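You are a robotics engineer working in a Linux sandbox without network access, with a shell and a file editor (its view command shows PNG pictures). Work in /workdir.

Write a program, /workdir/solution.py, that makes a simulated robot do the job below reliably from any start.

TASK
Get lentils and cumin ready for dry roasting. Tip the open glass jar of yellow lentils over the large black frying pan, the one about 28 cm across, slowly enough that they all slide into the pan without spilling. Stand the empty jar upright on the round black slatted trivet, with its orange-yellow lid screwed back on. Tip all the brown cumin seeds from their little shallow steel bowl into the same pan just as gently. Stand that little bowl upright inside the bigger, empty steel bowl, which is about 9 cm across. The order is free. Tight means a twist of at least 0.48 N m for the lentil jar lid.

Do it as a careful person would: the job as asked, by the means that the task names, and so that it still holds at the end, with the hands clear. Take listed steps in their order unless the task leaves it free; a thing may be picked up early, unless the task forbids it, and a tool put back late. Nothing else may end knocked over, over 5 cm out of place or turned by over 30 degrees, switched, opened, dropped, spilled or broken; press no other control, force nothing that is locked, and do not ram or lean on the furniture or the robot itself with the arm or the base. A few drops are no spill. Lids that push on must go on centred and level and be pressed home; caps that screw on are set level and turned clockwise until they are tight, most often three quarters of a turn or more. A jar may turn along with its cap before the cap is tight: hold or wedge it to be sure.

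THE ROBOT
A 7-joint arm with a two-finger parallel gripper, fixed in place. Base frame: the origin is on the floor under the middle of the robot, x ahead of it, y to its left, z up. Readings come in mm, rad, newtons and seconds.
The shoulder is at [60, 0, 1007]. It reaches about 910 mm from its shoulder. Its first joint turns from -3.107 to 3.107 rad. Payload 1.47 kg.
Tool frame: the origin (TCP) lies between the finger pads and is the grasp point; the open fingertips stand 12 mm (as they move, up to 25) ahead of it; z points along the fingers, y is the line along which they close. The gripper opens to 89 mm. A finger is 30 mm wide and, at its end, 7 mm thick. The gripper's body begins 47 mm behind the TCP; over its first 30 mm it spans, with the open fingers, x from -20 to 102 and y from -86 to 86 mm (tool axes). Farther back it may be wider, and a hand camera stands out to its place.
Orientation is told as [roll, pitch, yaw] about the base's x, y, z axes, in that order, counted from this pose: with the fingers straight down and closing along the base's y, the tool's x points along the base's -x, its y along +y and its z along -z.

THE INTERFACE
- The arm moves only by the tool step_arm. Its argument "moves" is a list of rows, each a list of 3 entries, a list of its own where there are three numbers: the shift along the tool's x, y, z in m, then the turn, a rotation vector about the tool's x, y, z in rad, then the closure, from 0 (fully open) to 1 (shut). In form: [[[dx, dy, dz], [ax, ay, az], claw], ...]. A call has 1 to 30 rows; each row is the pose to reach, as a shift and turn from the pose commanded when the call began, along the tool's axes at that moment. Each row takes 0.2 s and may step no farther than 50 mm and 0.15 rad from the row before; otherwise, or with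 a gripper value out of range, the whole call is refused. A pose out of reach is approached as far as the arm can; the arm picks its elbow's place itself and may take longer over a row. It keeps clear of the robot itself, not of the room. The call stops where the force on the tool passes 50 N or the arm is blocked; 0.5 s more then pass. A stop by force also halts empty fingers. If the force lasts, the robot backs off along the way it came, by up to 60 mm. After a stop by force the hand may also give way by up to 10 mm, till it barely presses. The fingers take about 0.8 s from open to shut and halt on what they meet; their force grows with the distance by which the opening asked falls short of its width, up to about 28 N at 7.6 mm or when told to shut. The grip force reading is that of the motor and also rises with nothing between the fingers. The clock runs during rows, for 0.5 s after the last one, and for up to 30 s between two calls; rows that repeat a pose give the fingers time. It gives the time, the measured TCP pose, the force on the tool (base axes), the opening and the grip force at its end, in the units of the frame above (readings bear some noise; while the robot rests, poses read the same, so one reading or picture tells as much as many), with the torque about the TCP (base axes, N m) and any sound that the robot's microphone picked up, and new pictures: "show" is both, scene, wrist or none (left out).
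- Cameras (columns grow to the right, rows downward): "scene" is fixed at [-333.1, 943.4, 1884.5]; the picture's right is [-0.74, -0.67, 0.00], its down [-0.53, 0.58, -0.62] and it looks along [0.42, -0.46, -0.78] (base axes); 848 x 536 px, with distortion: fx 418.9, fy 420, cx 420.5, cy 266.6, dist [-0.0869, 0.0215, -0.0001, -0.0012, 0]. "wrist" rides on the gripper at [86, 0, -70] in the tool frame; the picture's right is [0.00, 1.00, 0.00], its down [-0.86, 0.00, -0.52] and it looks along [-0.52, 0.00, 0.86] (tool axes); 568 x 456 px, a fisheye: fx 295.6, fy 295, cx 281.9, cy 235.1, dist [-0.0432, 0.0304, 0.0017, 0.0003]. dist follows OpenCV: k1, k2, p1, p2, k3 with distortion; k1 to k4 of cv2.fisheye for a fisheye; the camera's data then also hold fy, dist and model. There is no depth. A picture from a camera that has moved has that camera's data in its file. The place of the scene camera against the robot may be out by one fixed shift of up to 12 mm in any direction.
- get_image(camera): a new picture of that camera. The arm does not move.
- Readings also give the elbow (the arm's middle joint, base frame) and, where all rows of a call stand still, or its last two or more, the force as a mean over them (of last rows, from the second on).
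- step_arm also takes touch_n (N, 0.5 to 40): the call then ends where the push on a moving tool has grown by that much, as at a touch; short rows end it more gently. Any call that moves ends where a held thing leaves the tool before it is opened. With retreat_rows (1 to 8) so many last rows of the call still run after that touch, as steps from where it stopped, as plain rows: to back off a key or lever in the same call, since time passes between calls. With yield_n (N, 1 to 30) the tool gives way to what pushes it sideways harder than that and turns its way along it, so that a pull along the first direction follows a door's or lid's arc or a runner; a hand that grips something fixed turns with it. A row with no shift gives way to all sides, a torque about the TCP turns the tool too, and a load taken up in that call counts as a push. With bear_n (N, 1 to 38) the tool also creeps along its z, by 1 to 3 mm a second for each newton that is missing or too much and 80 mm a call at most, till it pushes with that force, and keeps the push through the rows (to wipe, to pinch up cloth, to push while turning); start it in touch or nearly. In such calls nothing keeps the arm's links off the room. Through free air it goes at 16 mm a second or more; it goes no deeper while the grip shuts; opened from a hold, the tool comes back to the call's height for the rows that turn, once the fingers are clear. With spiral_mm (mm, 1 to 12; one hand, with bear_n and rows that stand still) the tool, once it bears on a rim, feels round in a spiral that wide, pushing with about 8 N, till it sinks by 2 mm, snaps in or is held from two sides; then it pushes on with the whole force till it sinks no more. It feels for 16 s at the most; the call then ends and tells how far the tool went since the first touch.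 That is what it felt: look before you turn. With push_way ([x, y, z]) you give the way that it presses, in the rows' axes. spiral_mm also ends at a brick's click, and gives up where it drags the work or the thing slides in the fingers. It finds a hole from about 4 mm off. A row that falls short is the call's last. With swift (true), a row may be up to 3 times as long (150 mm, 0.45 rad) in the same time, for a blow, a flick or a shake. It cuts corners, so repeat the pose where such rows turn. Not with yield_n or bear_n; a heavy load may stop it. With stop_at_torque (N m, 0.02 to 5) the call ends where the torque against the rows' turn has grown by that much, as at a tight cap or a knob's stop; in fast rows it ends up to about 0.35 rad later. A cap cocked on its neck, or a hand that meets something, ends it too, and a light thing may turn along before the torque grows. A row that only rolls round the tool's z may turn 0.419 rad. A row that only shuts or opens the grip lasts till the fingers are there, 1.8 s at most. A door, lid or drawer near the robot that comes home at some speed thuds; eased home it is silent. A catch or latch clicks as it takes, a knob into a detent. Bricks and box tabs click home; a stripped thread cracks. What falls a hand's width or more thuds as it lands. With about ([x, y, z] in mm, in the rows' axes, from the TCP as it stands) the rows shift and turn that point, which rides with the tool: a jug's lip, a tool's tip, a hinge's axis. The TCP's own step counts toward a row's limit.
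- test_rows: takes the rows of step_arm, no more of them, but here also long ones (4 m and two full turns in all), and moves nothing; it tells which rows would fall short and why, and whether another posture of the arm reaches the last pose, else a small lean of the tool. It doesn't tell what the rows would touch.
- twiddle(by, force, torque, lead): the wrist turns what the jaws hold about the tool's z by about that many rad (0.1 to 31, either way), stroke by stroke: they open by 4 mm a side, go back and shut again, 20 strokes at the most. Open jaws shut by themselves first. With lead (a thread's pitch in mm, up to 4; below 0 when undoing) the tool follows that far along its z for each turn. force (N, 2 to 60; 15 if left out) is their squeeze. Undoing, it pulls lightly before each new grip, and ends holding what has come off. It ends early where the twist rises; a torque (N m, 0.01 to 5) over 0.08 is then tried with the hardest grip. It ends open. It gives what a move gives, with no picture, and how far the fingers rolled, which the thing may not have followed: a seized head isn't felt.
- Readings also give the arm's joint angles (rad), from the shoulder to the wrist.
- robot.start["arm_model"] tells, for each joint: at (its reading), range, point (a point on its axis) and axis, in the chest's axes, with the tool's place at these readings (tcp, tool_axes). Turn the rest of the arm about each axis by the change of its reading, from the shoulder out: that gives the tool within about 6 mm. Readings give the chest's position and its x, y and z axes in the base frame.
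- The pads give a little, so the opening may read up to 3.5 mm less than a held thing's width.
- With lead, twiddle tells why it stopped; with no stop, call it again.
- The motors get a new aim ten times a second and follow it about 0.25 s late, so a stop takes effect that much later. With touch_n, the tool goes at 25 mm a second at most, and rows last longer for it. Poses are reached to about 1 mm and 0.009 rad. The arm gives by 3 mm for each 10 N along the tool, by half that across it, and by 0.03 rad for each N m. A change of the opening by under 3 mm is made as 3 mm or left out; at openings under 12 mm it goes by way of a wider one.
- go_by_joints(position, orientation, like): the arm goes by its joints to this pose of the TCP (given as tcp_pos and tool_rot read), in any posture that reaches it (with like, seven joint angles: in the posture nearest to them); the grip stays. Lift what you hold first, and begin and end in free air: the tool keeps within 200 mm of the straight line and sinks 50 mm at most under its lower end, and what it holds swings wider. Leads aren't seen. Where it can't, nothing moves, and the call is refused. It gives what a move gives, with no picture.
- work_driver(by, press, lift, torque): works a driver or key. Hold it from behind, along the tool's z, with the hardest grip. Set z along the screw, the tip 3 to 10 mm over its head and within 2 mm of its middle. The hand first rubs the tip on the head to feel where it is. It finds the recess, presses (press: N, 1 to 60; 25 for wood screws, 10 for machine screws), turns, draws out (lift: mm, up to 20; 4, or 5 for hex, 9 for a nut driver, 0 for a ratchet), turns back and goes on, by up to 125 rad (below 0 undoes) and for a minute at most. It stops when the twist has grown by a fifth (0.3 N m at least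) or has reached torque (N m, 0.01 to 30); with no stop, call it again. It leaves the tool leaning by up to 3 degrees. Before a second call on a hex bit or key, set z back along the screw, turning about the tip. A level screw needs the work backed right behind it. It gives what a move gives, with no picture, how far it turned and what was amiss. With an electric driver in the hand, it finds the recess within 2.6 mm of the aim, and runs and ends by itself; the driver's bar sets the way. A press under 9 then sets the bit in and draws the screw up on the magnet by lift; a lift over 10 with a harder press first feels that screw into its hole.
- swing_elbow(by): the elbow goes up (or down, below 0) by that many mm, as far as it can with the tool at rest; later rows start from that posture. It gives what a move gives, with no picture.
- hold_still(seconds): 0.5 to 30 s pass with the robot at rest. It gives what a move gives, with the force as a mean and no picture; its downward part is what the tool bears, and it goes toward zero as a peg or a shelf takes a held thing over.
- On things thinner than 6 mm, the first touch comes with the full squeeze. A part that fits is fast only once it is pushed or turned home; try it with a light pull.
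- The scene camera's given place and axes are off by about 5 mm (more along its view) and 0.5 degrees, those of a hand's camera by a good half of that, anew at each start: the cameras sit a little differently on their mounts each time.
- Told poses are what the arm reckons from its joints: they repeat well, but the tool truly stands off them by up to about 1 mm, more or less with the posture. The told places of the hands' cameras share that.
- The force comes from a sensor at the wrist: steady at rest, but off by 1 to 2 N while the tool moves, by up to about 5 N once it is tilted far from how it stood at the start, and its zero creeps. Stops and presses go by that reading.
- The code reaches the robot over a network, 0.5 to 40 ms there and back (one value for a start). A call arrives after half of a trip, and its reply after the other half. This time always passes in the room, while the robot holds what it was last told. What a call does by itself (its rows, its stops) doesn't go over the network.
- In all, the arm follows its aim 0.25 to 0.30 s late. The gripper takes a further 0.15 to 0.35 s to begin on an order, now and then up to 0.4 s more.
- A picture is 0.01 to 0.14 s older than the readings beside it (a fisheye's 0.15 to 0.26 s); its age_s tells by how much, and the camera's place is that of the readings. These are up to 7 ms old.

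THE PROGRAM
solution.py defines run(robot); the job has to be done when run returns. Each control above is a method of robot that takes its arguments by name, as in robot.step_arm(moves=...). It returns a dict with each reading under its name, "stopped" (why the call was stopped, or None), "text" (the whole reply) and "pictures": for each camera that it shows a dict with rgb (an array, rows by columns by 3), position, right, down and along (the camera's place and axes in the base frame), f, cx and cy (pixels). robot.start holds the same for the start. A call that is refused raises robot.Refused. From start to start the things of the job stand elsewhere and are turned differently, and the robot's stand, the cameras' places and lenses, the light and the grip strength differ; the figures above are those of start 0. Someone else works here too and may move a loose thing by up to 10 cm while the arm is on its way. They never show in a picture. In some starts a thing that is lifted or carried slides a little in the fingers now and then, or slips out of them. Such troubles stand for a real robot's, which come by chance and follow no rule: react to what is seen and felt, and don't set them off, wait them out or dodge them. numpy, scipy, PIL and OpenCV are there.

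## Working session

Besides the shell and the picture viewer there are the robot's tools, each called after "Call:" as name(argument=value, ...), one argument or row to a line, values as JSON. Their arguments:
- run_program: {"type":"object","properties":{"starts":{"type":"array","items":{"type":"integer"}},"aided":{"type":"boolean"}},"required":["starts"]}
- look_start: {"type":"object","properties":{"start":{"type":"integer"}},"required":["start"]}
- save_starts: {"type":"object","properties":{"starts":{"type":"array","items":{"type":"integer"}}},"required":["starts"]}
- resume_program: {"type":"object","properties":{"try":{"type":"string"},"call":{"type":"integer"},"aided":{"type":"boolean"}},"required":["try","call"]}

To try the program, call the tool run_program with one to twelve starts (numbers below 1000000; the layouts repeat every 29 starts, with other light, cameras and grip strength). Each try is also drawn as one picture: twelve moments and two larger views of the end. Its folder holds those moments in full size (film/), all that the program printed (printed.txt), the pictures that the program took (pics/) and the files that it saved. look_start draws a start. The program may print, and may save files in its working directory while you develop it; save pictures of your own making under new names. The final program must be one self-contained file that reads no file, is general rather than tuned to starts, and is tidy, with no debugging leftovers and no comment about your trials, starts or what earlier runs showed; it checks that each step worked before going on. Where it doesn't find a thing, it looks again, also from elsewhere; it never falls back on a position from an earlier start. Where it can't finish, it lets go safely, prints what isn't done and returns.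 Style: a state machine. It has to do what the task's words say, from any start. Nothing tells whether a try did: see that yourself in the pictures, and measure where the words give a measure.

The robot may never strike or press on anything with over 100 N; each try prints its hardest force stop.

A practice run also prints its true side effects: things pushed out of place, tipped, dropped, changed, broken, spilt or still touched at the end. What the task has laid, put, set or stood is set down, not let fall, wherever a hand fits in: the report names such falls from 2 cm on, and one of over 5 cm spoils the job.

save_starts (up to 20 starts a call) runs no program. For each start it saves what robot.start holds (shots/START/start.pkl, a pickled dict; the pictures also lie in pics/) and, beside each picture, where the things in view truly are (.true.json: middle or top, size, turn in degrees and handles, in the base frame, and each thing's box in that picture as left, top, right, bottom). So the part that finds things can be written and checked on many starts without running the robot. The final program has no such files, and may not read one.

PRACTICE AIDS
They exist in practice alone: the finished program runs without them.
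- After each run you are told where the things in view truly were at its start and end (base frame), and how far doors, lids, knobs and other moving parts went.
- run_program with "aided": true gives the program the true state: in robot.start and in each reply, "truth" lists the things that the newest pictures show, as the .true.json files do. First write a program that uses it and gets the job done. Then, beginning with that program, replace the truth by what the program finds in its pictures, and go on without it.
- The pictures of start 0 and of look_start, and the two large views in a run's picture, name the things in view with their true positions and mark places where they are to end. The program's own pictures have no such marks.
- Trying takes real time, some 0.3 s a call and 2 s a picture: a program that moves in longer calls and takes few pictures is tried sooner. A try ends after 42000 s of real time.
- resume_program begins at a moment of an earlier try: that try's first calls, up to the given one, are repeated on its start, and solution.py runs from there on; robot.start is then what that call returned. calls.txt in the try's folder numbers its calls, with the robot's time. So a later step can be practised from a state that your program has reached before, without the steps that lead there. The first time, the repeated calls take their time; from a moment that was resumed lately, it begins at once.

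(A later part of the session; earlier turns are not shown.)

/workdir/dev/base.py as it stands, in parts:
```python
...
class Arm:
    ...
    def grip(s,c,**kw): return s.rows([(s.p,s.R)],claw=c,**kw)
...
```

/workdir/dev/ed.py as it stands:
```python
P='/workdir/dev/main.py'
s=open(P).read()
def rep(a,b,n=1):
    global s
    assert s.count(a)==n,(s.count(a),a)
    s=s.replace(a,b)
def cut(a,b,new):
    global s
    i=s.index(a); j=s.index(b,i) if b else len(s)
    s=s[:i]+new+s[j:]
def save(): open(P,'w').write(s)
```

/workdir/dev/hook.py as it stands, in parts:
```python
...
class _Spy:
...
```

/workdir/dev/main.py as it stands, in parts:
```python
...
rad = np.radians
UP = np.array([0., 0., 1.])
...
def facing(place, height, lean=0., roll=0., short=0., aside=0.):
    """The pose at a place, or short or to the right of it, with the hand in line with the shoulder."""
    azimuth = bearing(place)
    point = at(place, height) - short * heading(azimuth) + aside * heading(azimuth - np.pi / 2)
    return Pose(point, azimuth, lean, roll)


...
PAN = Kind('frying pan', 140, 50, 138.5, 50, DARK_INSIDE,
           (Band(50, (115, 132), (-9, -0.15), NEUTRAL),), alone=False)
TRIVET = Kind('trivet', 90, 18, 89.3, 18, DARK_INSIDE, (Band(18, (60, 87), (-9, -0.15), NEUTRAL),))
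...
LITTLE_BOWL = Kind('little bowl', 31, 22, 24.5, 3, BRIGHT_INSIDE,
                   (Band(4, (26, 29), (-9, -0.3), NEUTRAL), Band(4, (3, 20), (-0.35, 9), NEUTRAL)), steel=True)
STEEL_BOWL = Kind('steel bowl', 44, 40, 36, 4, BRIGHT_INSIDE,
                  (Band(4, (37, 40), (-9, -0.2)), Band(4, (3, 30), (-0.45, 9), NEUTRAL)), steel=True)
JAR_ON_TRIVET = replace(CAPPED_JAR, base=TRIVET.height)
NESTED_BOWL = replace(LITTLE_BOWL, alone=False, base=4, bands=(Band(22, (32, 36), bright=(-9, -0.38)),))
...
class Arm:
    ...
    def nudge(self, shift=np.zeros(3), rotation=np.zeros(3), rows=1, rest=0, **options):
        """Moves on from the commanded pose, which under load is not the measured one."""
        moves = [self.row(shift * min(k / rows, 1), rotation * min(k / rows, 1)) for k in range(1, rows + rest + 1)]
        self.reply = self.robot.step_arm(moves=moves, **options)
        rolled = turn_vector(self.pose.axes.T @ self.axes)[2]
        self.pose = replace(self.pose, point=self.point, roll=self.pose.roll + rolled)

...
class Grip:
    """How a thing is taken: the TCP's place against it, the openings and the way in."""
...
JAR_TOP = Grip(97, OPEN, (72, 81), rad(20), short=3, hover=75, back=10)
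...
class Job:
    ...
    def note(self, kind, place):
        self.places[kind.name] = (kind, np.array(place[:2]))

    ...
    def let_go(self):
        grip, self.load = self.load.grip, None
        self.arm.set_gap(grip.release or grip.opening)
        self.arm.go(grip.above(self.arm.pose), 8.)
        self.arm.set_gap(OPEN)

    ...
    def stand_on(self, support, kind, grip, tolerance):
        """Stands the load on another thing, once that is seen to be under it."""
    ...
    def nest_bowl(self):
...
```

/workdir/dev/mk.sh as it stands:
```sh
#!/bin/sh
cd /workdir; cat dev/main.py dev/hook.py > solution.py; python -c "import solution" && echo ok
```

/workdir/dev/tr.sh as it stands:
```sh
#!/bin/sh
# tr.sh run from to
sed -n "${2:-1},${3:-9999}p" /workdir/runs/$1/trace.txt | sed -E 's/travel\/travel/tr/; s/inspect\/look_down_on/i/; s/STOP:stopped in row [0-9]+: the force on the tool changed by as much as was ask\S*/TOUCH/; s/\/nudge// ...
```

```bash
cd /workdir; cat > /tmp/e.py <<'EOF'
import sys; sys.path.insert(0,'dev')
from ed import rep,cut,save
rep('Grip(37.5, 28,','Grip(39, 28,')
rep('''                    self.note(kind, place)
                    return self.let_go()
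''','''                    return self.note(kind, place)
''')
rep('''        self.stand_on(TRIVET, JAR_ON_TRIVET, JAR_TOP, 15)
''','''        self.stand_on(TRIVET, JAR_ON_TRIVET, JAR_TOP, 15)
        self.let_go()
''')
cut('''        lowered = replace(grip''','''        return self.nest_bowl

    def review''','''        off_centre = replace(grip, height=47, aside=np.copysign(21, grip.aside))    # room for the outer finger
        self.stand_on(STEEL_BOWL, NESTED_BOWL, off_centre, 12)
        self.arm.nudge(5 * UP)      # any deeper, that finger would wedge between the bowls
        self.let_go()
''')
save()
EOF
python /tmp/e.py; cat > dev/x24.py <<'EOF'

def run(robot):
    spy=_Spy(robot); job=Job(spy); spy.job=job
    arm=job.arm
    arm.pose=facing(arm.point,arm.height,rad(20))
    for k,p in ((PAN,(-30,770)),(TRIVET,(677,132)),(JAR_ON_TRIVET,(677,132)),(STEEL_BOWL,spy.T['steel']['centre']),(LITTLE_BOWL,spy.T['cumin']['centre'])): job.note(k,np.array(p[:2],float))
    try:
        for _ in range(2): print(job.nest_bowl().__name__)
    finally: _pickle.dump(spy.looks,open('looks.pkl','wb'))
EOF
cat dev/main.py dev/hook.py dev/x24.py > solution.py; for s in 63 96 69; do grep -n "nest_bowl/find/inspect/look " runs/053_start$s/trace.txt | head -2 | cut -c1-60; done
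```

```text
(no output)
```

```bash
cd /workdir; for s in 63 96 69; do grep "look nest_bowl/find" runs/053_start$s/trace.txt | head -2 | cut -c1-60; done
```

```text
194 look nest_bowl/find/inspect/look_down_on/look 
196 look nest_bowl/find/inspect/look_down_on/look 
202 look nest_bowl/find/inspect/look_down_on/look 
204 look nest_bowl/find/inspect/look_down_on/look 
206 look nest_bowl/find/inspect/look_down_on/look 
208 look nest_bowl/find/inspect/look_down_on/look 
```

Call:
resume_program(
  try="runs/053_start63",
  call=196,
  aided=true,
)

```text
start 63: the program ran to its end; ended at 445 s after 28 calls; force stops 0; side effects: none; picture: runs/054_start63/film.png
truly, at the start (base frame, mm): lentil jar middle [470.0, 391.0, 976.0], turned 64.0 degrees; frying pan middle [8.0, 769.0, 958.0], turned 135.0 degrees; trivet middle [677.0, 132.0, 924.0], turned -107.0 degrees; cumin bowl middle [395.0, 475.0, 926.0], turned 96.0 degrees; steel serving bowl middle [291.0, 567.0, 935.0], turned 127.0 degrees; lentil jar lid middle [332.0, 403.0, 922.0], turned -45.0 degrees
truly, at the end (base frame, mm): lentil jar middle [677.0, 132.0, 994.0], turned -10.0 degrees; frying pan middle [8.0, 769.0, 958.0], turned 135.0 degrees; trivet middle [677.0, 132.0, 924.0], turned -107.0 degrees; cumin bowl middle [293.0, 569.0, 930.0], turned 104.0 degrees; steel serving bowl middle [296.0, 566.0, 935.0], turned 126.0 degrees; dried chilli middle [359.0, 667.0, 922.0], turned -31.0 degrees; chilli plate middle [371.0, 704.0, 923.0], turned -45.0 degrees; dried chilli middle [402.0, 698.0, 922.0], turned 73.0 degrees; quarter teaspoon middle [482.0, 594.0, 916.0], turned -113.0 degrees; dried chilli middle [349.0, 734.0, 922.0], turned 35.0 degrees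; dried chilli middle [370.0, 716.0, 923.0], turned -149.0 degrees; measuring teaspoon middle [524.0, 565.0, 917.0], turned -107.0 degrees; hing pot middle [509.0, 757.0, 943.0], turned -37.0 degrees; hing pot lid middle [554.0, 729.0, 921.0], turned -45.0 degrees; ground coriander cup middle [647.0, 500.0, 937.0], turned -45.0 degrees; garam masala cup middle [649.0, 436.0, 937.0], turned -45.0 degrees
truly, parts that move: top right drawer unit pan drawer slides from 0 (shut) to 475 (open) mm: 0 at the start, 0 to 0 on the way, 0 at the end; front right knob turns from 0 (shut) to 180 (open) degrees: 0 at the start, 0 to 0 on the way, 0 at the end; front right coil turns from 0 (shut) to 100 (open) degrees: -0 at the start, -0 to -0 on the way, -0 at the end; back right knob turns from 0 (shut) to 180 (open) degrees: 0 at the start, 0 to 0 on the way, 0 at the end; back left knob turns from 0 (shut) to 180 (open) degrees: 0 at the start, 0 to 0 on the way, 0 at the end
nest_bowl
review
```

```bash
cd /workdir; W=200 sh dev/tr.sh 054_start63 11 26 | sed -E 's/ q\[[^]]*\]//; s/nest_bowl\///'
```

```text
10 416s take/set_gap [415.2,458.2,1014.1] F[0.0,0.1,-0.1] T0.0 g28.4   | 
11 419s take/go [415.1,458.5,953.8] F[0.0,0.3,0.1] T0.01 g28.4   | 
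12 421s take/set_gap [414.8,458.6,955.2] F[-0.3,-0.2,1.0] T0.04 g8.8   | cumin [393,473,926] y93 t1
13 422s take [414.8,458.6,955.2] F[-0.4,-0.7,2.4] T0.04 g8.8   | 
14 424s stand_on/carry/lift_to/go [414.7,458.4,1009.9] F[-0.1,0.0,-0.4] T0.0 g8.0   | cumin [395,472,977] y91 t10
15 427s stand_on/carry/go [312.6,560.0,1010.6] F[0.3,-0.1,-0.5] T0.01 g8.0   | cumin [289,569,978] y105 t9
16 look stand_on/still_at/look 
17 428s stand_on/lower/go [313.3,561.0,1010.4] F[0.0,0.0,-0.3] T0.01 g8.0   | 
18 429s stand_on/lower/touch_down [313.3,560.9,1010.4] F[0.1,-0.0,-0.3] T0.01 g8.0   | 
19 435s stand_on/lower/touch_down [313.6,561.2,965.6] F[-0.2,0.0,0.8] T0.02 g8.0 TOUCH  | cumin [291,570,933] y104 t10; steel [294,567,935] y127 t0
20 436s stand_on/lower/touch_down [313.7,561.2,965.5] F[0.1,-0.0,1.8] T0.0 g8.0   | 
21 437s nest_bowl [313.4,560.9,969.2] F[0.1,0.2,-0.6] T0.01 g8.0   | cumin [290,570,937] y104 t10
22 438s let_go/set_gap [313.3,561.0,969.4] F[-0.1,0.1,-0.4] T0.01 g12.8   | cumin [293,569,930] y104 t0; steel [296,566,935] y126 t0
23 440s let_go/go [313.4,560.8,1029.5] F[-0.1,0.0,-0.4] T0.0 g12.8   | 
24 442s let_go/set_gap [313.5,560.8,1029.7] F[-0.1,-0.0,-0.2] T0.0 g88.8   | 
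25 443s stands_on/i/travel/rise [313.6,560.5,1089.7] F[-0.2,0.0,-0.7] T0.01 g88.8   | 
```

```bash
cd /workdir; sed -i 's/self.arm.nudge(5 \* UP)      # any deeper/self.arm.nudge(8 * UP)      # any deeper/; s/np.copysign(21, grip.aside))    # room/np.copysign(20, grip.aside))    # room/' dev/main.py; sh dev/mk.sh; cp dev/main.py dev/main_v3.py
```

```text
ok
```

Call:
run_program(
  starts=[63,75,76,77,80,81,82,84,85,59,60,65],
  aided=true,
)

```text
start 63: the program ran to its end; ended at 462 s after 232 calls; force stops 0; side effects: none; picture: runs/055_start63/film.png
truly, at the start (base frame, mm): lentil jar middle [470.0, 391.0, 976.0], turned 64.0 degrees; frying pan middle [8.0, 769.0, 958.0], turned 135.0 degrees; trivet middle [677.0, 132.0, 924.0], turned -107.0 degrees; cumin bowl middle [395.0, 475.0, 926.0], turned 96.0 degrees; steel serving bowl middle [291.0, 567.0, 935.0], turned 127.0 degrees; lentil jar lid middle [332.0, 403.0, 922.0], turned -45.0 degrees
truly, at the end (base frame, mm): lentil jar middle [677.0, 133.0, 994.0], turned -23.0 degrees; frying pan middle [8.0, 769.0, 958.0], turned 135.0 degrees; trivet middle [677.0, 132.0, 924.0], turned -107.0 degrees; cumin bowl middle [291.0, 567.0, 930.0], turned 97.0 degrees; steel serving bowl middle [293.0, 567.0, 935.0], turned 127.0 degrees; lentil jar lid middle [677.0, 133.0, 1052.0], turned 170.0 degrees; salt cup middle [706.0, 407.0, 937.0], turned -45.0 degrees; garam masala cup middle [649.0, 436.0, 937.0], turned -45.0 degrees; turmeric cup middle [760.0, 441.0, 937.0], turned -45.0 degrees
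truly, parts that move: top right drawer unit pan drawer slides from 0 (shut) to 475 (open) mm: 0 at the start, 0 to 0 on the way, 0 at the end; front right knob turns from 0 (shut) to 180 (open) degrees: 0 at the start, 0 to 0 on the way, 0 at the end; front right coil turns from 0 (shut) to 100 (open) degrees: -0 at the start, -0 to -0 on the way, -0 at the end; back right knob turns from 0 (shut) to 180 (open) degrees: 0 at the start, 0 to 0 on the way, 0 at the end; back left knob turns from 0 (shut) to 180 (open) degrees: 0 at the start, 0 to 0 on the way, 0 at the end
The lid took 0.62 N m.
nest_bowl: the fingers missed the little bowl
The job is done.

start 75: the program ran to its end; ended at 415 s after 211 calls; force stops 0; side effects: none; picture: runs/055_start75/film.png
truly, at the start (base frame, mm): lentil jar middle [450.0, 353.0, 976.0], turned 68.0 degrees; frying pan middle [-27.0, 734.0, 958.0], turned 135.0 degrees; trivet middle [642.0, 119.0, 924.0], turned 1.0 degrees; cumin bowl middle [306.0, 500.0, 926.0], turned 55.0 degrees; steel serving bowl middle [149.0, 459.0, 935.0], turned -22.0 degrees
truly, at the end (base frame, mm): lentil jar middle [641.0, 118.0, 994.0], turned -19.0 degrees; frying pan middle [-27.0, 734.0, 958.0], turned 135.0 degrees; trivet middle [642.0, 119.0, 924.0], turned 1.0 degrees; cumin bowl middle [147.0, 458.0, 930.0], turned 64.0 degrees; steel serving bowl middle [149.0, 459.0, 935.0], turned -22.0 degrees; lentil jar lid middle [641.0, 118.0, 1052.0], turned -99.0 degrees; salt cup middle [671.0, 371.0, 937.0], turned -45.0 degrees; garam masala cup middle [614.0, 401.0, 937.0], turned -45.0 degrees; turmeric cup middle [725.0, 405.0, 937.0], turned -45.0 degrees; spare spice cup middle [668.0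, 435.0, 937.0], turned -45.0 degrees; round spice box middle [668.0, 435.0, 943.0], turned -45.0 degrees
truly, parts that move: top right drawer unit pan drawer slides from 0 (shut) to 475 (open) mm: 0 at the start, 0 to 0 on the way, 0 at the end; front right knob turns from 0 (shut) to 180 (open) degrees: 0 at the start, 0 to 0 on the way, 0 at the end; front right coil turns from 0 (shut) to 100 (open) degrees: -0 at the start, -0 to -0 on the way, -0 at the end; back right knob turns from 0 (shut) to 180 (open) degrees: 0 at the start, 0 to 0 on the way, 0 at the end; back left knob turns from 0 (shut) to 180 (open) degrees: 0 at the start, 0 to 0 on the way, 0 at the end
The lid took 0.62 N m.
The job is done.

start 76: the program ran to its end; ended at 424 s after 219 calls; force stops 0; side effects: none; picture: runs/055_start76/film.png
truly, at the start (base frame, mm): lentil jar middle [448.0, 289.0, 976.0], turned -167.0 degrees; frying pan middle [-27.0, 663.0, 958.0], turned 135.0 degrees; trivet middle [614.0, 69.0, 924.0], turned 127.0 degrees; cumin bowl middle [292.0, 455.0, 926.0], turned -113.0 degrees; steel serving bowl middle [161.0, 366.0, 935.0], turned -170.0 degrees; lentil jar lid middle [297.0, 297.0, 922.0], turned -45.0 degrees
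truly, at the end (base frame, mm): lentil jar middle [615.0, 68.0, 994.0], turned 111.0 degrees; frying pan middle [-27.0, 663.0, 958.0], turned 135.0 degrees; trivet middle [614.0, 69.0, 924.0], turned 127.0 degrees; cumin bowl middle [158.0, 365.0, 930.0], turned -99.0 degrees; steel serving bowl middle [160.0, 366.0, 935.0], turned -169.0 degrees; lentil jar lid middle [615.0, 68.0, 1052.0], turned -128.0 degrees; salt cup middle [671.0, 300.0, 937.0], turned -45.0 degrees; garam masala cup middle [614.0, 330.0, 937.0], turned -45.0 degrees; turmeric cup middle [725.0, 334.0, 937.0], turned -45.0 degrees; spare spice cup middle [668.0, 364.0, 937.0], turned -45.0 degrees; round spice box middle [668.0, 364.0, 943.0], turned -45.0 degrees; ground coriander cup middle [612.0, 394.0, 937.0], turned -45.0 degrees
truly, parts that move: top right drawer unit pan drawer slides from 0 (shut) to 475 (open) mm: 0 at the start, 0 to 0 on the way, 0 at the end; front right knob turns from 0 (shut) to 180 (open) degrees: 0 at the start, 0 to 0 on the way, 0 at the end; front right coil turns from 0 (shut) to 100 (open) degrees: -0 at the start, -0 to -0 on the way, -0 at the end; back right knob turns from 0 (shut) to 180 (open) degrees: 0 at the start, 0 to 0 on the way, 0 at the end; back left knob turns from 0 (shut) to 180 (open) degrees: 0 at the start, 0 to 0 on the way, 0 at the end
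The lid took 0.62 N m.
The job is done.

start 77: the program ran to its end; ended at 468 s after 247 calls; force stops 0; side effects: none; picture: runs/055_start77/film.png
truly, at the start (base frame, mm): lentil jar middle [398.0, -69.0, 976.0], turned -175.0 degrees; frying pan middle [450.0, 538.0, 958.0], turned 90.0 degrees; trivet middle [458.0, -403.0, 924.0], turned -103.0 degrees; cumin bowl middle [552.0, 86.0, 926.0], turned 53.0 degrees; steel serving bowl middle [432.0, 240.0, 935.0], turned 99.0 degrees; lentil jar lid middle [420.0, 50.0, 922.0], turned -90.0 degrees
truly, at the end (base frame, mm): lentil jar middle [459.0, -403.0, 994.0], turned 94.0 degrees; frying pan middle [450.0, 538.0, 958.0], turned 90.0 degrees; trivet middle [458.0, -403.0, 924.0], turned -103.0 degrees; cumin bowl middle [431.0, 242.0, 930.0], turned 81.0 degrees; steel serving bowl middle [433.0, 239.0, 935.0], turned 99.0 degrees; lentil jar lid middle [459.0, -403.0, 1052.0], turned -125.0 degrees; salt cup middle [686.0, -212.0, 937.0], turned -90.0 degrees; garam masala cup middle [668.0, -151.0, 937.0], turned -90.0 degrees
truly, parts that move: top right drawer unit pan drawer slides from 0 (shut) to 475 (open) mm: 0 at the start, 0 to 0 on the way, 0 at the end; front right knob turns from 0 (shut) to 180 (open) degrees: 0 at the start, 0 to 0 on the way, 0 at the end; front right coil turns from 0 (shut) to 100 (open) degrees: -0 at the start, -0 to -0 on the way, -0 at the end; back right knob turns from 0 (shut) to 180 (open) degrees: 0 at the start, 0 to 0 on the way, 0 at the end; back left knob turns from 0 (shut) to 180 (open) degrees: 0 at the start, 0 to 0 on the way, 0 at the end
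The lid took 0.62 N m.
nest_bowl: the arm did not get there: stopped in row 6: the held thing left the tool; the commanded pose is now the measured one
The job is done.

start 80: the program ran to its end; ended at 422 s after 211 calls; force stops 0; side effects: none; picture: runs/055_start80/film.png
truly, at the start (base frame, mm): lentil jar middle [446.0, 245.0, 976.0], turned 133.0 degrees; frying pan middle [9.0, 699.0, 958.0], turned 135.0 degrees; trivet middle [722.0, 16.0, 924.0], turned 87.0 degrees; cumin bowl middle [339.0, 479.0, 926.0], turned -137.0 degrees; steel serving bowl middle [211.0, 381.0, 935.0], turned 46.0 degrees; lentil jar lid middle [332.0, 332.0, 922.0], turned -45.0 degrees; dried chilli middle [359.0, 597.0, 922.0], turned -31.0 degrees; quarter teaspoon middle [482.0, 523.0, 916.0], turned -113.0 degrees
truly, at the end (base frame, mm): lentil jar middle [721.0, 15.0, 994.0], turned 47.0 degrees; frying pan middle [9.0, 699.0, 958.0], turned 135.0 degrees; trivet middle [722.0, 16.0, 924.0], turned 87.0 degrees; cumin bowl middle [210.0, 381.0, 930.0], turned -126.0 degrees; steel serving bowl middle [212.0, 381.0, 935.0], turned 47.0 degrees; lentil jar lid middle [721.0, 15.0, 1052.0], turned -105.0 degrees; salt cup middle [706.0, 336.0, 937.0], turned -45.0 degrees
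truly, parts that move: top right drawer unit pan drawer slides from 0 (shut) to 475 (open) mm: 0 at the start, 0 to 0 on the way, 0 at the end; front right knob turns from 0 (shut) to 180 (open) degrees: 0 at the start, 0 to 0 on the way, 0 at the end; front right coil turns from 0 (shut) to 100 (open) degrees: -0 at the start, -0 to -0 on the way, -0 at the end; back right knob turns from 0 (shut) to 180 (open) degrees: 0 at the start, 0 to 0 on the way, 0 at the end; back left knob turns from 0 (shut) to 180 (open) degrees: 0 at the start, 0 to 0 on the way, 0 at the end
The lid took 0.62 N m.
The job is done.

start 81: the program ran to its end; ended at 456 s after 234 calls; force stops 0; side effects: none; picture: runs/055_start81/film.png
truly, at the start (base frame, mm): lentil jar middle [333.0, 257.0, 976.0], turned -17.0 degrees; frying pan middle [-27.0, 734.0, 958.0], turned 135.0 degrees; trivet middle [558.0, 159.0, 924.0], turned -141.0 degrees; cumin bowl middle [377.0, 435.0, 926.0], turned -133.0 degrees; steel serving bowl middle [201.0, 530.0, 935.0], turned 179.0 degrees; lentil jar lid middle [297.0, 368.0, 922.0], turned -45.0 degrees
truly, at the end (base frame, mm): lentil jar middle [558.0, 159.0, 994.0], turned -103.0 degrees; frying pan middle [-27.0, 734.0, 958.0], turned 135.0 degrees; trivet middle [558.0, 159.0, 924.0], turned -141.0 degrees; cumin bowl middle [203.0, 529.0, 930.0], turned -123.0 degrees; steel serving bowl middle [204.0, 529.0, 935.0], turned 180.0 degrees; lentil jar lid middle [558.0, 159.0, 1052.0], turned -155.0 degrees; garam masala cup middle [614.0, 401.0, 937.0], turned -45.0 degrees; salt cup middle [671.0, 371.0, 937.0], turned -45.0 degrees; spare spice cup middle [668.0, 435.0, 937.0], turned -45.0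 degrees; round spice box middle [668.0, 435.0, 943.0], turned -45.0 degrees; ground coriander cup middle [612.0, 465.0, 937.0], turned -45.0 degrees; turmeric cup middle [725.0, 405.0, 937.0], turned -45.0 degrees
truly, parts that move: top right drawer unit pan drawer slides from 0 (shut) to 475 (open) mm: 0 at the start, 0 to 0 on the way, 0 at the end; front right knob turns from 0 (shut) to 180 (open) degrees: 0 at the start, 0 to 0 on the way, 0 at the end; front right coil turns from 0 (shut) to 100 (open) degrees: -0 at the start, -0 to -0 on the way, -0 at the end; back right knob turns from 0 (shut) to 180 (open) degrees: 0 at the start, 0 to 0 on the way, 0 at the end; back left knob turns from 0 (shut) to 180 (open) degrees: 0 at the start, 0 to 0 on the way, 0 at the end
The lid took 0.62 N m.
The job is done.

start 82: the program ran to its end; ended at 431 s after 228 calls; force stops 0; side effects: none; picture: runs/055_start82/film.png
truly, at the start (base frame, mm): lentil jar middle [460.0, 352.0, 976.0], turned 47.0 degrees; frying pan middle [8.0, 699.0, 958.0], turned 135.0 degrees; trivet middle [609.0, 100.0, 924.0], turned 148.0 degrees; cumin bowl middle [380.0, 460.0, 926.0], turned -152.0 degrees; steel serving bowl middle [235.0, 499.0, 935.0], turned 160.0 degrees; lentil jar lid middle [332.0, 332.0, 922.0], turned -45.0 degrees
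truly, at the end (base frame, mm): lentil jar middle [610.0, 99.0, 994.0], turned -15.0 degrees; frying pan middle [8.0, 699.0, 958.0], turned 135.0 degrees; trivet middle [609.0, 100.0, 924.0], turned 148.0 degrees; cumin bowl middle [234.0, 503.0, 930.0], turned -76.0 degrees; steel serving bowl middle [237.0, 498.0, 935.0], turned 160.0 degrees; lentil jar lid middle [610.0, 99.0, 1052.0], turned -148.0 degrees; salt cup middle [706.0, 336.0, 937.0], turned -45.0 degrees; garam masala cup middle [649.0, 366.0, 937.0], turned -45.0 degrees; spare spice cup middle [703.0, 400.0, 937.0], turned -45.0 degrees; round spice box middle [703.0, 400.0, 943.0], turned -45.0 degrees; turmeric cup middle [760.0, 370.0, 937.0], turned -45.0 degrees
truly, parts that move: top right drawer unit pan drawer slides from 0 (shut) to 475 (open) mm: 0 at the start, 0 to 0 on the way, 0 at the end; front right knob turns from 0 (shut) to 180 (open) degrees: 0 at the start, 0 to 0 on the way, 0 at the end; front right coil turns from 0 (shut) to 100 (open) degrees: -0 at the start, -0 to -0 on the way, -0 at the end; back right knob turns from 0 (shut) to 180 (open) degrees: 0 at the start, 0 to 0 on the way, 0 at the end; back left knob turns from 0 (shut) to 180 (open) degrees: 0 at the start, 0 to 0 on the way, 0 at the end
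The lid took 0.62 N m.
The job is done.

start 84: the program ran to its end; ended at 1211 s after 700 calls; force stops 0; side effects: cumin bowl tipped; trivet was pushed out of place; cumin bowl was dropped, not set down; picture: runs/055_start84/film.png
truly, at the start (base frame, mm): lentil jar middle [404.0, 390.0, 976.0], turned -109.0 degrees; frying pan middle [-62.0, 769.0, 958.0], turned 135.0 degrees; trivet middle [629.0, 64.0, 924.0], turned -28.0 degrees; cumin bowl middle [311.0, 499.0, 926.0], turned 53.0 degrees; steel serving bowl middle [102.0, 488.0, 935.0], turned 96.0 degrees; lentil jar lid middle [261.0, 403.0, 922.0], turned -45.0 degrees
truly, at the end (base frame, mm): lentil jar middle [678.0, -33.0, 985.0], turned 115.0 degrees; frying pan middle [-62.0, 769.0, 958.0], turned 135.0 degrees; trivet middle [664.0, -30.0, 915.0], turned -27.0 degrees; cumin bowl middle [55.0, 710.0, 933.0], turned -124.0 degrees; steel serving bowl middle [116.0, 506.0, 935.0], turned 93.0 degrees
truly, parts that move: top right drawer unit pan drawer slides from 0 (shut) to 475 (open) mm: 0 at the start, 0 to 0 on the way, 0 at the end; front right knob turns from 0 (shut) to 180 (open) degrees: 0 at the start, 0 to 0 on the way, 0 at the end; front right coil turns from 0 (shut) to 100 (open) degrees: -0 at the start, -0 to -0 on the way, -0 at the end; back right knob turns from 0 (shut) to 180 (open) degrees: 0 at the start, 0 to 0 on the way, 0 at the end; back left knob turns from 0 (shut) to 180 (open) degrees: 0 at the start, 0 to 0 on the way, 0 at the end
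empty_jar: the arm did not get there: stopped in row 8: the held thing left the tool; the commanded pose is now the measured one
The lid took 0.59 N m.
stand_jar: the jar slipped out of the fingers
empty_bowl: the arm did not get there: stopped in row 7: the held thing left the tool; the commanded pose is now the measured one
empty_bowl: the little bowl is not to be seen
empty_bowl: the little bowl is not to be seen
empty_bowl: the little bowl is not to be seen
empty_bowl: the little bowl is not to be seen
empty_bowl: the little bowl is not to be seen
empty_bowl: the little bowl is not to be seen
empty_bowl: the little bowl is not to be seen
Not done: the cumin in the pan; the little bowl in the steel bowl.

start 85: the program ran to its end; ended at 419 s after 210 calls; force stops 0; side effects: none; picture: runs/055_start85/film.png
truly, at the start (base frame, mm): lentil jar middle [377.0, 474.0, 976.0], turned -53.0 degrees; frying pan middle [-62.0, 769.0, 958.0], turned 135.0 degrees; trivet middle [636.0, 94.0, 924.0], turned 57.0 degrees; cumin bowl middle [230.0, 586.0, 926.0], turned 45.0 degrees; steel serving bowl middle [111.0, 483.0, 935.0], turned -142.0 degrees; lentil jar lid middle [261.0, 403.0, 922.0], turned -45.0 degrees
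truly, at the end (base frame, mm): lentil jar middle [635.0, 95.0, 994.0], turned -151.0 degrees; frying pan middle [-62.0, 769.0, 958.0], turned 135.0 degrees; trivet middle [636.0, 94.0, 924.0], turned 57.0 degrees; cumin bowl middle [109.0, 482.0, 930.0], turned 60.0 degrees; steel serving bowl middle [111.0, 483.0, 935.0], turned -142.0 degrees; lentil jar lid middle [635.0, 95.0, 1052.0], turned -170.0 degrees; salt cup middle [635.0, 407.0, 937.0], turned -45.0 degrees; garam masala cup middle [579.0, 436.0, 937.0], turned -45.0 degrees
truly, parts that move: top right drawer unit pan drawer slides from 0 (shut) to 475 (open) mm: 0 at the start, 0 to 0 on the way, 0 at the end; front right knob turns from 0 (shut) to 180 (open) degrees: 0 at the start, 0 to 0 on the way, 0 at the end; front right coil turns from 0 (shut) to 100 (open) degrees: -0 at the start, -0 to -0 on the way, -0 at the end; back right knob turns from 0 (shut) to 180 (open) degrees: 0 at the start, 0 to 0 on the way, 0 at the end; back left knob turns from 0 (shut) to 180 (open) degrees: 0 at the start, 0 to 0 on the way, 0 at the end
The lid took 0.62 N m.
The job is done.

start 59: the program ran to its end; ended at 683 s after 369 calls; force stops 0; side effects: lentil jar tipped; picture: runs/055_start59/film.png
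truly, at the start (base frame, mm): lentil jar middle [405.0, -38.0, 976.0], turned -168.0 degrees; frying pan middle [500.0, 588.0, 958.0], turned 90.0 degrees; trivet middle [507.0, -329.0, 924.0], turned 40.0 degrees; cumin bowl middle [512.0, -30.0, 926.0], turned -145.0 degrees; steel serving bowl middle [457.0, 210.0, 935.0], turned 105.0 degrees; lentil jar lid middle [470.0, 100.0, 922.0], turned -90.0 degrees
truly, at the end (base frame, mm): lentil jar middle [670.0, -205.0, 953.0], turned 28.0 degrees; frying pan middle [500.0, 588.0, 958.0], turned 90.0 degrees; trivet middle [507.0, -330.0, 924.0], turned 40.0 degrees; cumin bowl middle [458.0, 208.0, 930.0], turned -109.0 degrees; steel serving bowl middle [457.0, 210.0, 935.0], turned 105.0 degrees; lentil jar lid middle [470.0, 100.0, 922.0], turned -90.0 degrees; dried chilli middle [676.0, 268.0, 922.0], turned -76.0 degrees; quarter teaspoon middle [710.0, 129.0, 916.0], turned -158.0 degrees; chilli plate middle [710.0, 285.0, 923.0], turned -90.0 degrees; dried chilli middle [728.0, 259.0, 922.0], turned 28.0 degrees; dried chilli middle [716.0, 322.0, 922.0], turned -10.0 degrees; dried chilli middle [719.0, 294.0, 923.0], turned 166.0 degrees; measuring teaspoon middle [720.0, 78.0, 917.0], turned -152.0 degrees
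truly, parts that move: top right drawer unit pan drawer slides from 0 (shut) to 475 (open) mm: 0 at the start, 0 to 0 on the way, 0 at the end; front right knob turns from 0 (shut) to 180 (open) degrees: 0 at the start, 0 to 0 on the way, 0 at the end; front right coil turns from 0 (shut) to 100 (open) degrees: -0 at the start, -0 to -0 on the way, -0 at the end; back right knob turns from 0 (shut) to 180 (open) degrees: 0 at the start, 0 to 0 on the way, 0 at the end; back left knob turns from 0 (shut) to 180 (open) degrees: 0 at the start, 0 to 0 on the way, 0 at the end
empty_jar: the jar is not to be seen
empty_jar: the jar is not to be seen
empty_jar: the jar is not to be seen
empty_jar: the jar is not to be seen
empty_jar: the jar is not to be seen
empty_jar: the jar is not to be seen
Not done: the lentils in the pan; the lid screwed tight on the jar; the jar on the trivet.

start 60: the program ran to its end; ended at 452 s after 230 calls; force stops 0; side effects: none; picture: runs/055_start60/film.png
truly, at the start (base frame, mm): lentil jar middle [567.0, 352.0, 976.0], turned -28.0 degrees; frying pan middle [9.0, 769.0, 958.0], turned 135.0 degrees; trivet middle [704.0, 107.0, 924.0], turned 105.0 degrees; cumin bowl middle [412.0, 480.0, 926.0], turned -37.0 degrees; steel serving bowl middle [232.0, 474.0, 935.0], turned 163.0 degrees; lentil jar lid middle [332.0, 403.0, 922.0], turned -45.0 degrees
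truly, at the end (base frame, mm): lentil jar middle [705.0, 108.0, 994.0], turned -117.0 degrees; frying pan middle [9.0, 769.0, 958.0], turned 135.0 degrees; trivet middle [704.0, 107.0, 924.0], turned 105.0 degrees; cumin bowl middle [230.0, 475.0, 930.0], turned -20.0 degrees; steel serving bowl middle [233.0, 474.0, 935.0], turned 163.0 degrees; lentil jar lid middle [705.0, 108.0, 1052.0], turned 13.0 degrees; salt cup middle [706.0, 406.0, 937.0], turned -45.0 degrees; garam masala cup middle [649.0, 436.0, 937.0], turned -45.0 degrees
truly, parts that move: top right drawer unit pan drawer slides from 0 (shut) to 475 (open) mm: 0 at the start, 0 to 0 on the way, 0 at the end; front right knob turns from 0 (shut) to 180 (open) degrees: 0 at the start, 0 to 0 on the way, 0 at the end; front right coil turns from 0 (shut) to 100 (open) degrees: -0 at the start, -0 to -0 on the way, -0 at the end; back right knob turns from 0 (shut) to 180 (open) degrees: 0 at the start, 0 to 0 on the way, 0 at the end; back left knob turns from 0 (shut) to 180 (open) degrees: 0 at the start, 0 to 0 on the way, 0 at the end
empty_jar: the arm did not get there: stopped in row 10: the held thing left the tool; the commanded pose is now the measured one
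The lid took 0.62 N m.
The job is done.

start 65: the program ran to its end; ended at 460 s after 246 calls; force stops 0; side effects: none; picture: runs/055_start65/film.png
truly, at the start (base frame, mm): lentil jar middle [423.0, -92.0, 976.0], turned 60.0 degrees; frying pan middle [500.0, 538.0, 958.0], turned 90.0 degrees; trivet middle [488.0, -381.0, 924.0], turned -138.0 degrees; cumin bowl middle [593.0, 90.0, 926.0], turned 97.0 degrees; steel serving bowl middle [495.0, 200.0, 935.0], turned -16.0 degrees; lentil jar lid middle [470.0, 50.0, 922.0], turned -90.0 degrees
truly, at the end (base frame, mm): lentil jar middle [488.0, -383.0, 994.0], turned -23.0 degrees; frying pan middle [500.0, 538.0, 958.0], turned 90.0 degrees; trivet middle [488.0, -381.0, 924.0], turned -138.0 degrees; cumin bowl middle [494.0, 200.0, 930.0], turned 111.0 degrees; steel serving bowl middle [495.0, 200.0, 935.0], turned -16.0 degrees; lentil jar lid middle [488.0, -383.0, 1052.0], turned -179.0 degrees; salt cup middle [736.0, -212.0, 937.0], turned -90.0 degrees; garam masala cup middle [718.0, -151.0, 937.0], turned -90.0 degrees
truly, parts that move: front right knob turns from 0 (shut) to 180 (open) degrees: 0 at the start, 0 to 0 on the way, 0 at the end; front right coil turns from 0 (shut) to 100 (open) degrees: -0 at the start, -0 to -0 on the way, -0 at the end; back right knob turns from 0 (shut) to 180 (open) degrees: 0 at the start, 0 to 0 on the way, 0 at the end; back left knob turns from 0 (shut) to 180 (open) degrees: 0 at the start, 0 to 0 on the way, 0 at the end
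The lid took 0.62 N m.
The job is done.
```

```bash
cd /workdir; g() { sed -E 's/ q\[[^]]*\]//; s/STOP:stopped in row/S/; s/; the commanded[^|]*//; s/ T\S+//'; }; W=290 sh dev/tr.sh 055_start59 32 82 | g | grep -v "look \|set_gap.*| $" | cut -c1-170
```

```text
31 61s empty_jar/find/i/travel/go [349.5,-33.0,1090.0] F[0.0,-0.2,0.0] g88.8   | 
33 62s empty_jar/shift/take/travel/go [392.0,-38.1,1089.4] F[0.7,0.3,0.1] g88.8   | 
36 67s empty_jar/shift/take/go [402.0,-39.0,1012.2] F[0.3,0.4,0.3] g88.8   | 
38 70s empty_jar/shift/take [402.2,-38.6,1012.5] F[0.5,1.0,0.1] g75.9   | 
39 72s empty_jar/shift/stand_at/carry/lift_to/go [402.2,-39.0,1049.4] F[0.1,0.2,-4.0] g75.9   | jar [405,-39,1013] y-169 t1
40 75s empty_jar/shift/stand_at/carry/go [497.4,-134.0,1048.3] F[0.3,-0.1,-4.2] g75.9   | jar [500,-134,1012] y-179 t1
41 76s empty_jar/shift/stand_at/lower/go [497.2,-134.2,1032.0] F[0.4,-0.2,-4.1] g75.9   | jar [500,-135,996] y-179 t0
42 77s empty_jar/shift/stand_at/lower/touch_down [497.4,-134.0,1032.3] F[0.2,-0.0,-3.8] g75.9   | 
43 80s empty_jar/shift/stand_at/lower/touch_down [497.0,-134.1,1012.5] F[0.6,0.2,-1.8] g75.9 TOUCH  | jar [500,-135,977] y-179 t0
44 81s empty_jar/shift/stand_at/lower/touch_down [497.0,-134.0,1012.5] F[-0.1,0.6,-0.6] g75.9   | 
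46 85s empty_jar/shift/stand_at/let_go/go [488.0,-131.4,1087.3] F[0.4,0.0,0.2] g88.8   | 
48 87s empty_jar/find/i/travel/go [445.7,-117.6,1089.3] F[-0.1,0.3,-0.1] g88.8   | 
50 88s empty_jar/empty/take/travel/rise [445.5,-118.3,1140.0] F[0.2,-0.2,0.3] g88.8   | 
51 91s empty_jar/empty/take/travel/unfold [471.4,-126.9,1139.8] F[0.7,-0.1,0.3] g88.8   | 
52 92s empty_jar/empty/take/travel/go [471.9,-127.2,1089.7] F[0.4,-0.1,0.5] g88.8   | 
53 93s empty_jar/empty/take/travel/go [471.9,-127.3,1076.2] F[0.3,-0.1,-0.0] g88.8   | 
56 98s empty_jar/empty/take/go [497.4,-135.4,991.0] F[0.4,0.0,0.0] g88.8   | 
58 101s empty_jar/empty/take [497.6,-134.8,991.3] F[-0.1,-0.1,-0.0] g75.6   | 
59 104s empty_jar/empty/pour/carry/lift_to/go [498.4,-134.9,1057.1] F[0.4,-0.2,-3.9] g75.6   | jar [500,-136,1042] y180 t1
60 111s empty_jar/empty/pour/carry/go [532.5,318.0,1057.7] F[0.7,-0.3,-3.7] g75.6   | jar [535,320,1043] y-127 t1
61 113s empty_jar/empty/pour/carry/go [477.5,426.7,1055.6] F[0.6,-0.2,-4.1] g75.6   | jar [479,429,1041] y-115 t1
62 118s empty_jar/empty/pour/go [477.1,427.0,1080.8] F[0.5,0.0,-4.4] g75.6   | jar [487,423,1071] y-105 t51
64 120s empty_jar/empty/pour/go [533.3,492.4,1065.4] F[0.4,-0.1,-3.9] g75.6   | jar [545,489,1057] y-107 t54
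65 124s empty_jar/empty/pour/go [533.7,490.6,1054.6] F[0.7,-0.6,-4.2] g75.6   | jar [548,487,1054] y-113 t87
66 131s empty_jar/empty/pour/go [533.9,491.5,1055.0] F[0.0,-0.1,-3.3] g75.6   | jar [546,491,1063] y-131 t127
67 137s empty_jar/empty/pour/go [533.4,490.8,1055.4] F[0.5,-0.3,-2.9] g75.6   | jar [542,494,1067] y-144 t150
68 143s empty_jar/empty/pour/go [533.4,490.9,1080.2] F[0.3,-0.3,-2.3] g75.6   | jar [535,493,1065] y-114 t0
69 145s empty_jar/empty/stand_at/carry/lift_to/go [533.8,491.1,1055.6] F[0.5,-0.4,-2.6] g75.6   | jar [535,493,1041] y-114 t0
70 151s empty_jar/empty/stand_at/carry/go [575.4,-1.7,1056.2] F[1.0,-0.2,-3.0] g75.6   | jar [578,-2,1042] y-163 t1
71 155s empty_jar/empty/stand_at/carry/go [497.8,-134.2,1056.1] F[0.3,-0.3,-2.9] g75.6   | jar [500,-135,1041] y180 t0
72 156s empty_jar/empty/stand_at/lower/go [496.5,-133.8,1010.9] F[0.3,-0.1,-2.8] g75.6   | jar [499,-135,996] y180 t0
73 157s empty_jar/empty/stand_at/lower/touch_down [497.0,-133.7,1011.1] F[0.8,-0.2,-2.8] g75.6   | 
74 160s empty_jar/empty/stand_at/lower/touch_down [497.1,-133.6,991.4] F[0.5,-0.4,-1.0] g75.3 TOUCH  | jar [500,-135,977] y180 t0
75 162s empty_jar/empty/stand_at/lower/touch_down [497.1,-133.6,991.4] F[0.5,-0.3,-1.2] g75.3   | 
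77 166s empty_jar/empty/stand_at/let_go/go [471.1,-125.5,1075.5] F[0.6,-0.2,-0.1] g88.8   | 
79 168s empty_jar/find/i/travel/rise [471.3,-125.0,1140.2] F[0.7,-0.3,0.1] g88.8   | 
80 174s empty_jar/find/i/travel/unfold [446.0,-118.3,1140.3] F[0.8,0.2,-0.3] g88.8   | jar [670,-205,953] y28 t90
81 176s empty_jar/find/i/travel/go [444.8,-118.7,1089.6] F[0.6,-0.3,-0.3] g88.8   | 
```

```bash
cd /workdir; g() { sed -E 's/ q\[[^]]*\]//; s/STOP:stopped in row/S/; s/; the commanded[^|]*//; s/ T\S+//'; }; grep "left the tool" runs/055_start84/trace.txt | g | cut -c1-220; n=$(grep -n "stand_jar/take" runs/055_start84/trace.txt | head -1 | cut -d: -f1); W=330 sh dev/tr.sh 055_start84 $n $((n+62)) | g | grep -v "set_gap.*| $" | cut -c1-200
```

```text
40 76s empty_jar/empty/pour/carry/lift_to/go [402.5, 388.2, 1046.7] F[0.0, -2.5, -1.5] g61.5 S 8: the held thing left the tool| 
223 431s empty_bowl/empty/pour/go [5.1, 702.9, 1055.1] F[-0.2, -2.7, -1.1] g49.6 S 7: the held thing left the tool| cumin [75, 707, 961] y-104 t111
150 305s stand_jar/take/travel/go [377.3,374.9,1089.9] F[0.4,-0.4,0.1] g88.7   | 
151 look stand_jar/take/still_at/look 
153 310s stand_jar/take/go [383.3,382.3,1011.8] F[0.0,-0.9,0.0] g88.7   | 
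155 313s stand_jar/take [383.4,382.4,1012.1] F[0.2,-0.8,0.1] g75.1   | 
156 315s stand_jar/stand_on/carry/lift_to/go [382.9,382.2,1044.9] F[0.0,-0.8,-3.0] g75.1   | jar [385,384,1009] y-175 t0; lid [385,384,1067] y-167 t0
157 321s stand_jar/stand_on/carry/go [625.1,67.3,1049.5] F[-1.2,3.8,5.3] g69.3   | jar [630,82,982] y151 t15; trivet [663,-27,916] y-27 t9; lid [633,68,1037] y159 t15
158 322s recover/touch_down [625.1,67.2,1049.5] F[-1.4,4.0,5.4] g69.3   | 
159 323s recover/touch_down [625.0,66.3,1049.6] F[-0.3,1.9,0.1] g69.3 TOUCH  | 
160 324s recover/touch_down [625.3,64.9,1049.7] F[-0.8,2.2,1.2] g69.3   | jar [631,79,981] y151 t14; trivet [664,-30,915] y-27 t10; lid [633,65,1037] y159 t14
161 326s recover/set_gap [625.6,64.1,1048.0] F[-0.4,0.8,0.1] g88.7   | jar [628,84,980] y150 t10; lid [629,74,1037] y159 t10
162 327s recover/rise [625.9,64.2,1089.8] F[0.0,-0.1,-0.4] g88.7   | jar [628,95,976] y150 t0; lid [628,95,1034] y159 t0
164 329s stand_jar/stands_on/i/travel/go [572.1,58.8,1107.9] F[-0.4,-0.0,-0.3] g88.7   | 
165 look stand_jar/stands_on/i/look 
166 330s stand_jar/find/i/travel/go [572.4,59.0,1089.6] F[0.4,-0.1,-0.4] g88.7   | 
167 look stand_jar/find/i/look 
168 332s stand_jar/find/i/travel/go [601.5,-18.3,1091.0] F[0.3,0.0,-0.2] g88.7   | 
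169 look stand_jar/find/i/look 
170 336s stand_jar/find/i/travel/go [347.7,341.0,1089.7] F[-0.2,-0.5,-0.2] g88.7   | 
171 look stand_jar/find/i/look 
172 340s stand_jar/find/sweep/travel/go [19.7,469.9,1232.2] F[-0.7,-1.7,0.5] g88.7   | 
173 look stand_jar/find/sweep/look 
174 343s stand_jar/find/sweep/travel/go [330.3,385.0,1230.1] F[0.4,-1.4,0.2] g88.7   | 
175 look stand_jar/find/sweep/look 
176 346s stand_jar/find/sweep/travel/go [516.9,122.9,1232.3] F[0.2,-0.5,-0.2] g88.7   | 
177 look stand_jar/find/sweep/look 
178 349s stand_jar/find/sweep/travel/go [486.4,-199.2,1231.3] F[-0.1,0.4,-0.9] g88.7   | 
179 look stand_jar/find/sweep/look 
180 354s stand_jar/find/search/i/travel/go [571.4,87.5,1089.5] F[0.1,0.1,-0.3] g88.7   | 
181 look stand_jar/find/search/i/look 
182 355s stand_jar/take/travel/go [615.3,92.2,1090.0] F[0.4,-0.0,-0.0] g88.7   | 
183 look stand_jar/take/still_at/look 
185 360s stand_jar/take/go [625.1,93.7,1012.1] F[0.2,-0.1,-0.1] g88.7   | 
187 363s stand_jar/take [625.1,94.1,1012.3] F[0.1,0.6,-0.1] g76.8   | 
188 364s stand_jar/stand_on/carry/lift_to/go [624.6,93.9,1046.0] F[0.1,-0.2,-3.4] g76.8   | jar [628,94,1010] y150 t0; lid [628,94,1068] y159 t0
189 367s stand_jar/stand_on/carry/go [659.2,-24.9,1044.1] F[0.4,-0.2,-3.3] g76.8   | jar [662,-25,1008] y138 t0; lid [662,-26,1066] y147 t0
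190 look stand_jar/stand_on/still_at/look 
191 368s stand_jar/stand_on/lower/go [658.0,-25.6,1045.2] F[0.2,0.0,-3.4] g76.8   | 
192 369s stand_jar/stand_on/lower/touch_down [658.0,-25.5,1045.2] F[0.2,0.1,-3.3] g76.8   | 
193 372s stand_jar/stand_on/lower/touch_down [658.4,-25.8,1027.4] F[0.1,-0.2,-2.0] g76.8 TOUCH  | jar [661,-26,991] y138 t0; lid [661,-27,1049] y147 t0
194 373s stand_jar/stand_on/lower/touch_down [658.0,-25.3,1027.5] F[0.6,-0.8,-0.7] g76.8   | 
195 look stand_jar/stand_on/still_at/look 
196 374s stand_jar/let_go/set_gap [657.9,-25.2,1026.2] F[0.3,-0.6,-0.2] g88.7   | jar [676,-33,985] y115 t10; lid [683,-40,1042] y124 t10
197 377s stand_jar/let_go/go [647.9,-24.9,1101.4] F[0.1,0.1,-0.2] g88.7   | jar [678,-33,985] y115 t10; lid [685,-40,1042] y124 t10
199 379s stand_jar/stands_on/i/travel/go [605.1,-23.0,1107.8] F[-0.1,0.2,-0.2] g88.7   | 
200 look stand_jar/stands_on/i/look 
201 380s stand_jar/stands_on/i/travel/go [624.6,-34.2,1107.7] F[0.3,-0.1,-0.1] g88.7   | 
202 look stand_jar/stands_on/i/look 
203 look stand_jar/stands_on/still_at/look 
204 385s empty_bowl/find/i/travel/go [287.8,450.2,1090.0] F[-0.2,-1.0,0.1] g88.7   | 
205 look empty_bowl/find/i/look 
206 386s empty_bowl/empty/take/travel/rise [284.8,448.2,1140.6] F[-0.2,-0.9,0.3] g88.7   | 
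207 388s empty_bowl/empty/take/travel/unfold [306.2,491.7,1140.5] F[0.1,-2.2,-0.1] g88.7   | 
208 390s empty_bowl/empty/take/travel/go [306.5,492.0,1089.6] F[0.1,-2.0,-0.2] g88.7   | 
209 391s empty_bowl/empty/take/travel/go [306.5,492.3,1006.0] F[0.4,-2.1,-0.3] g88.7   | 
210 look empty_bowl/empty/take/still_at/look 
212 396s empty_bowl/empty/take/go [306.9,492.4,946.3] F[0.2,-2.0,-0.2] g73.9   | 
```

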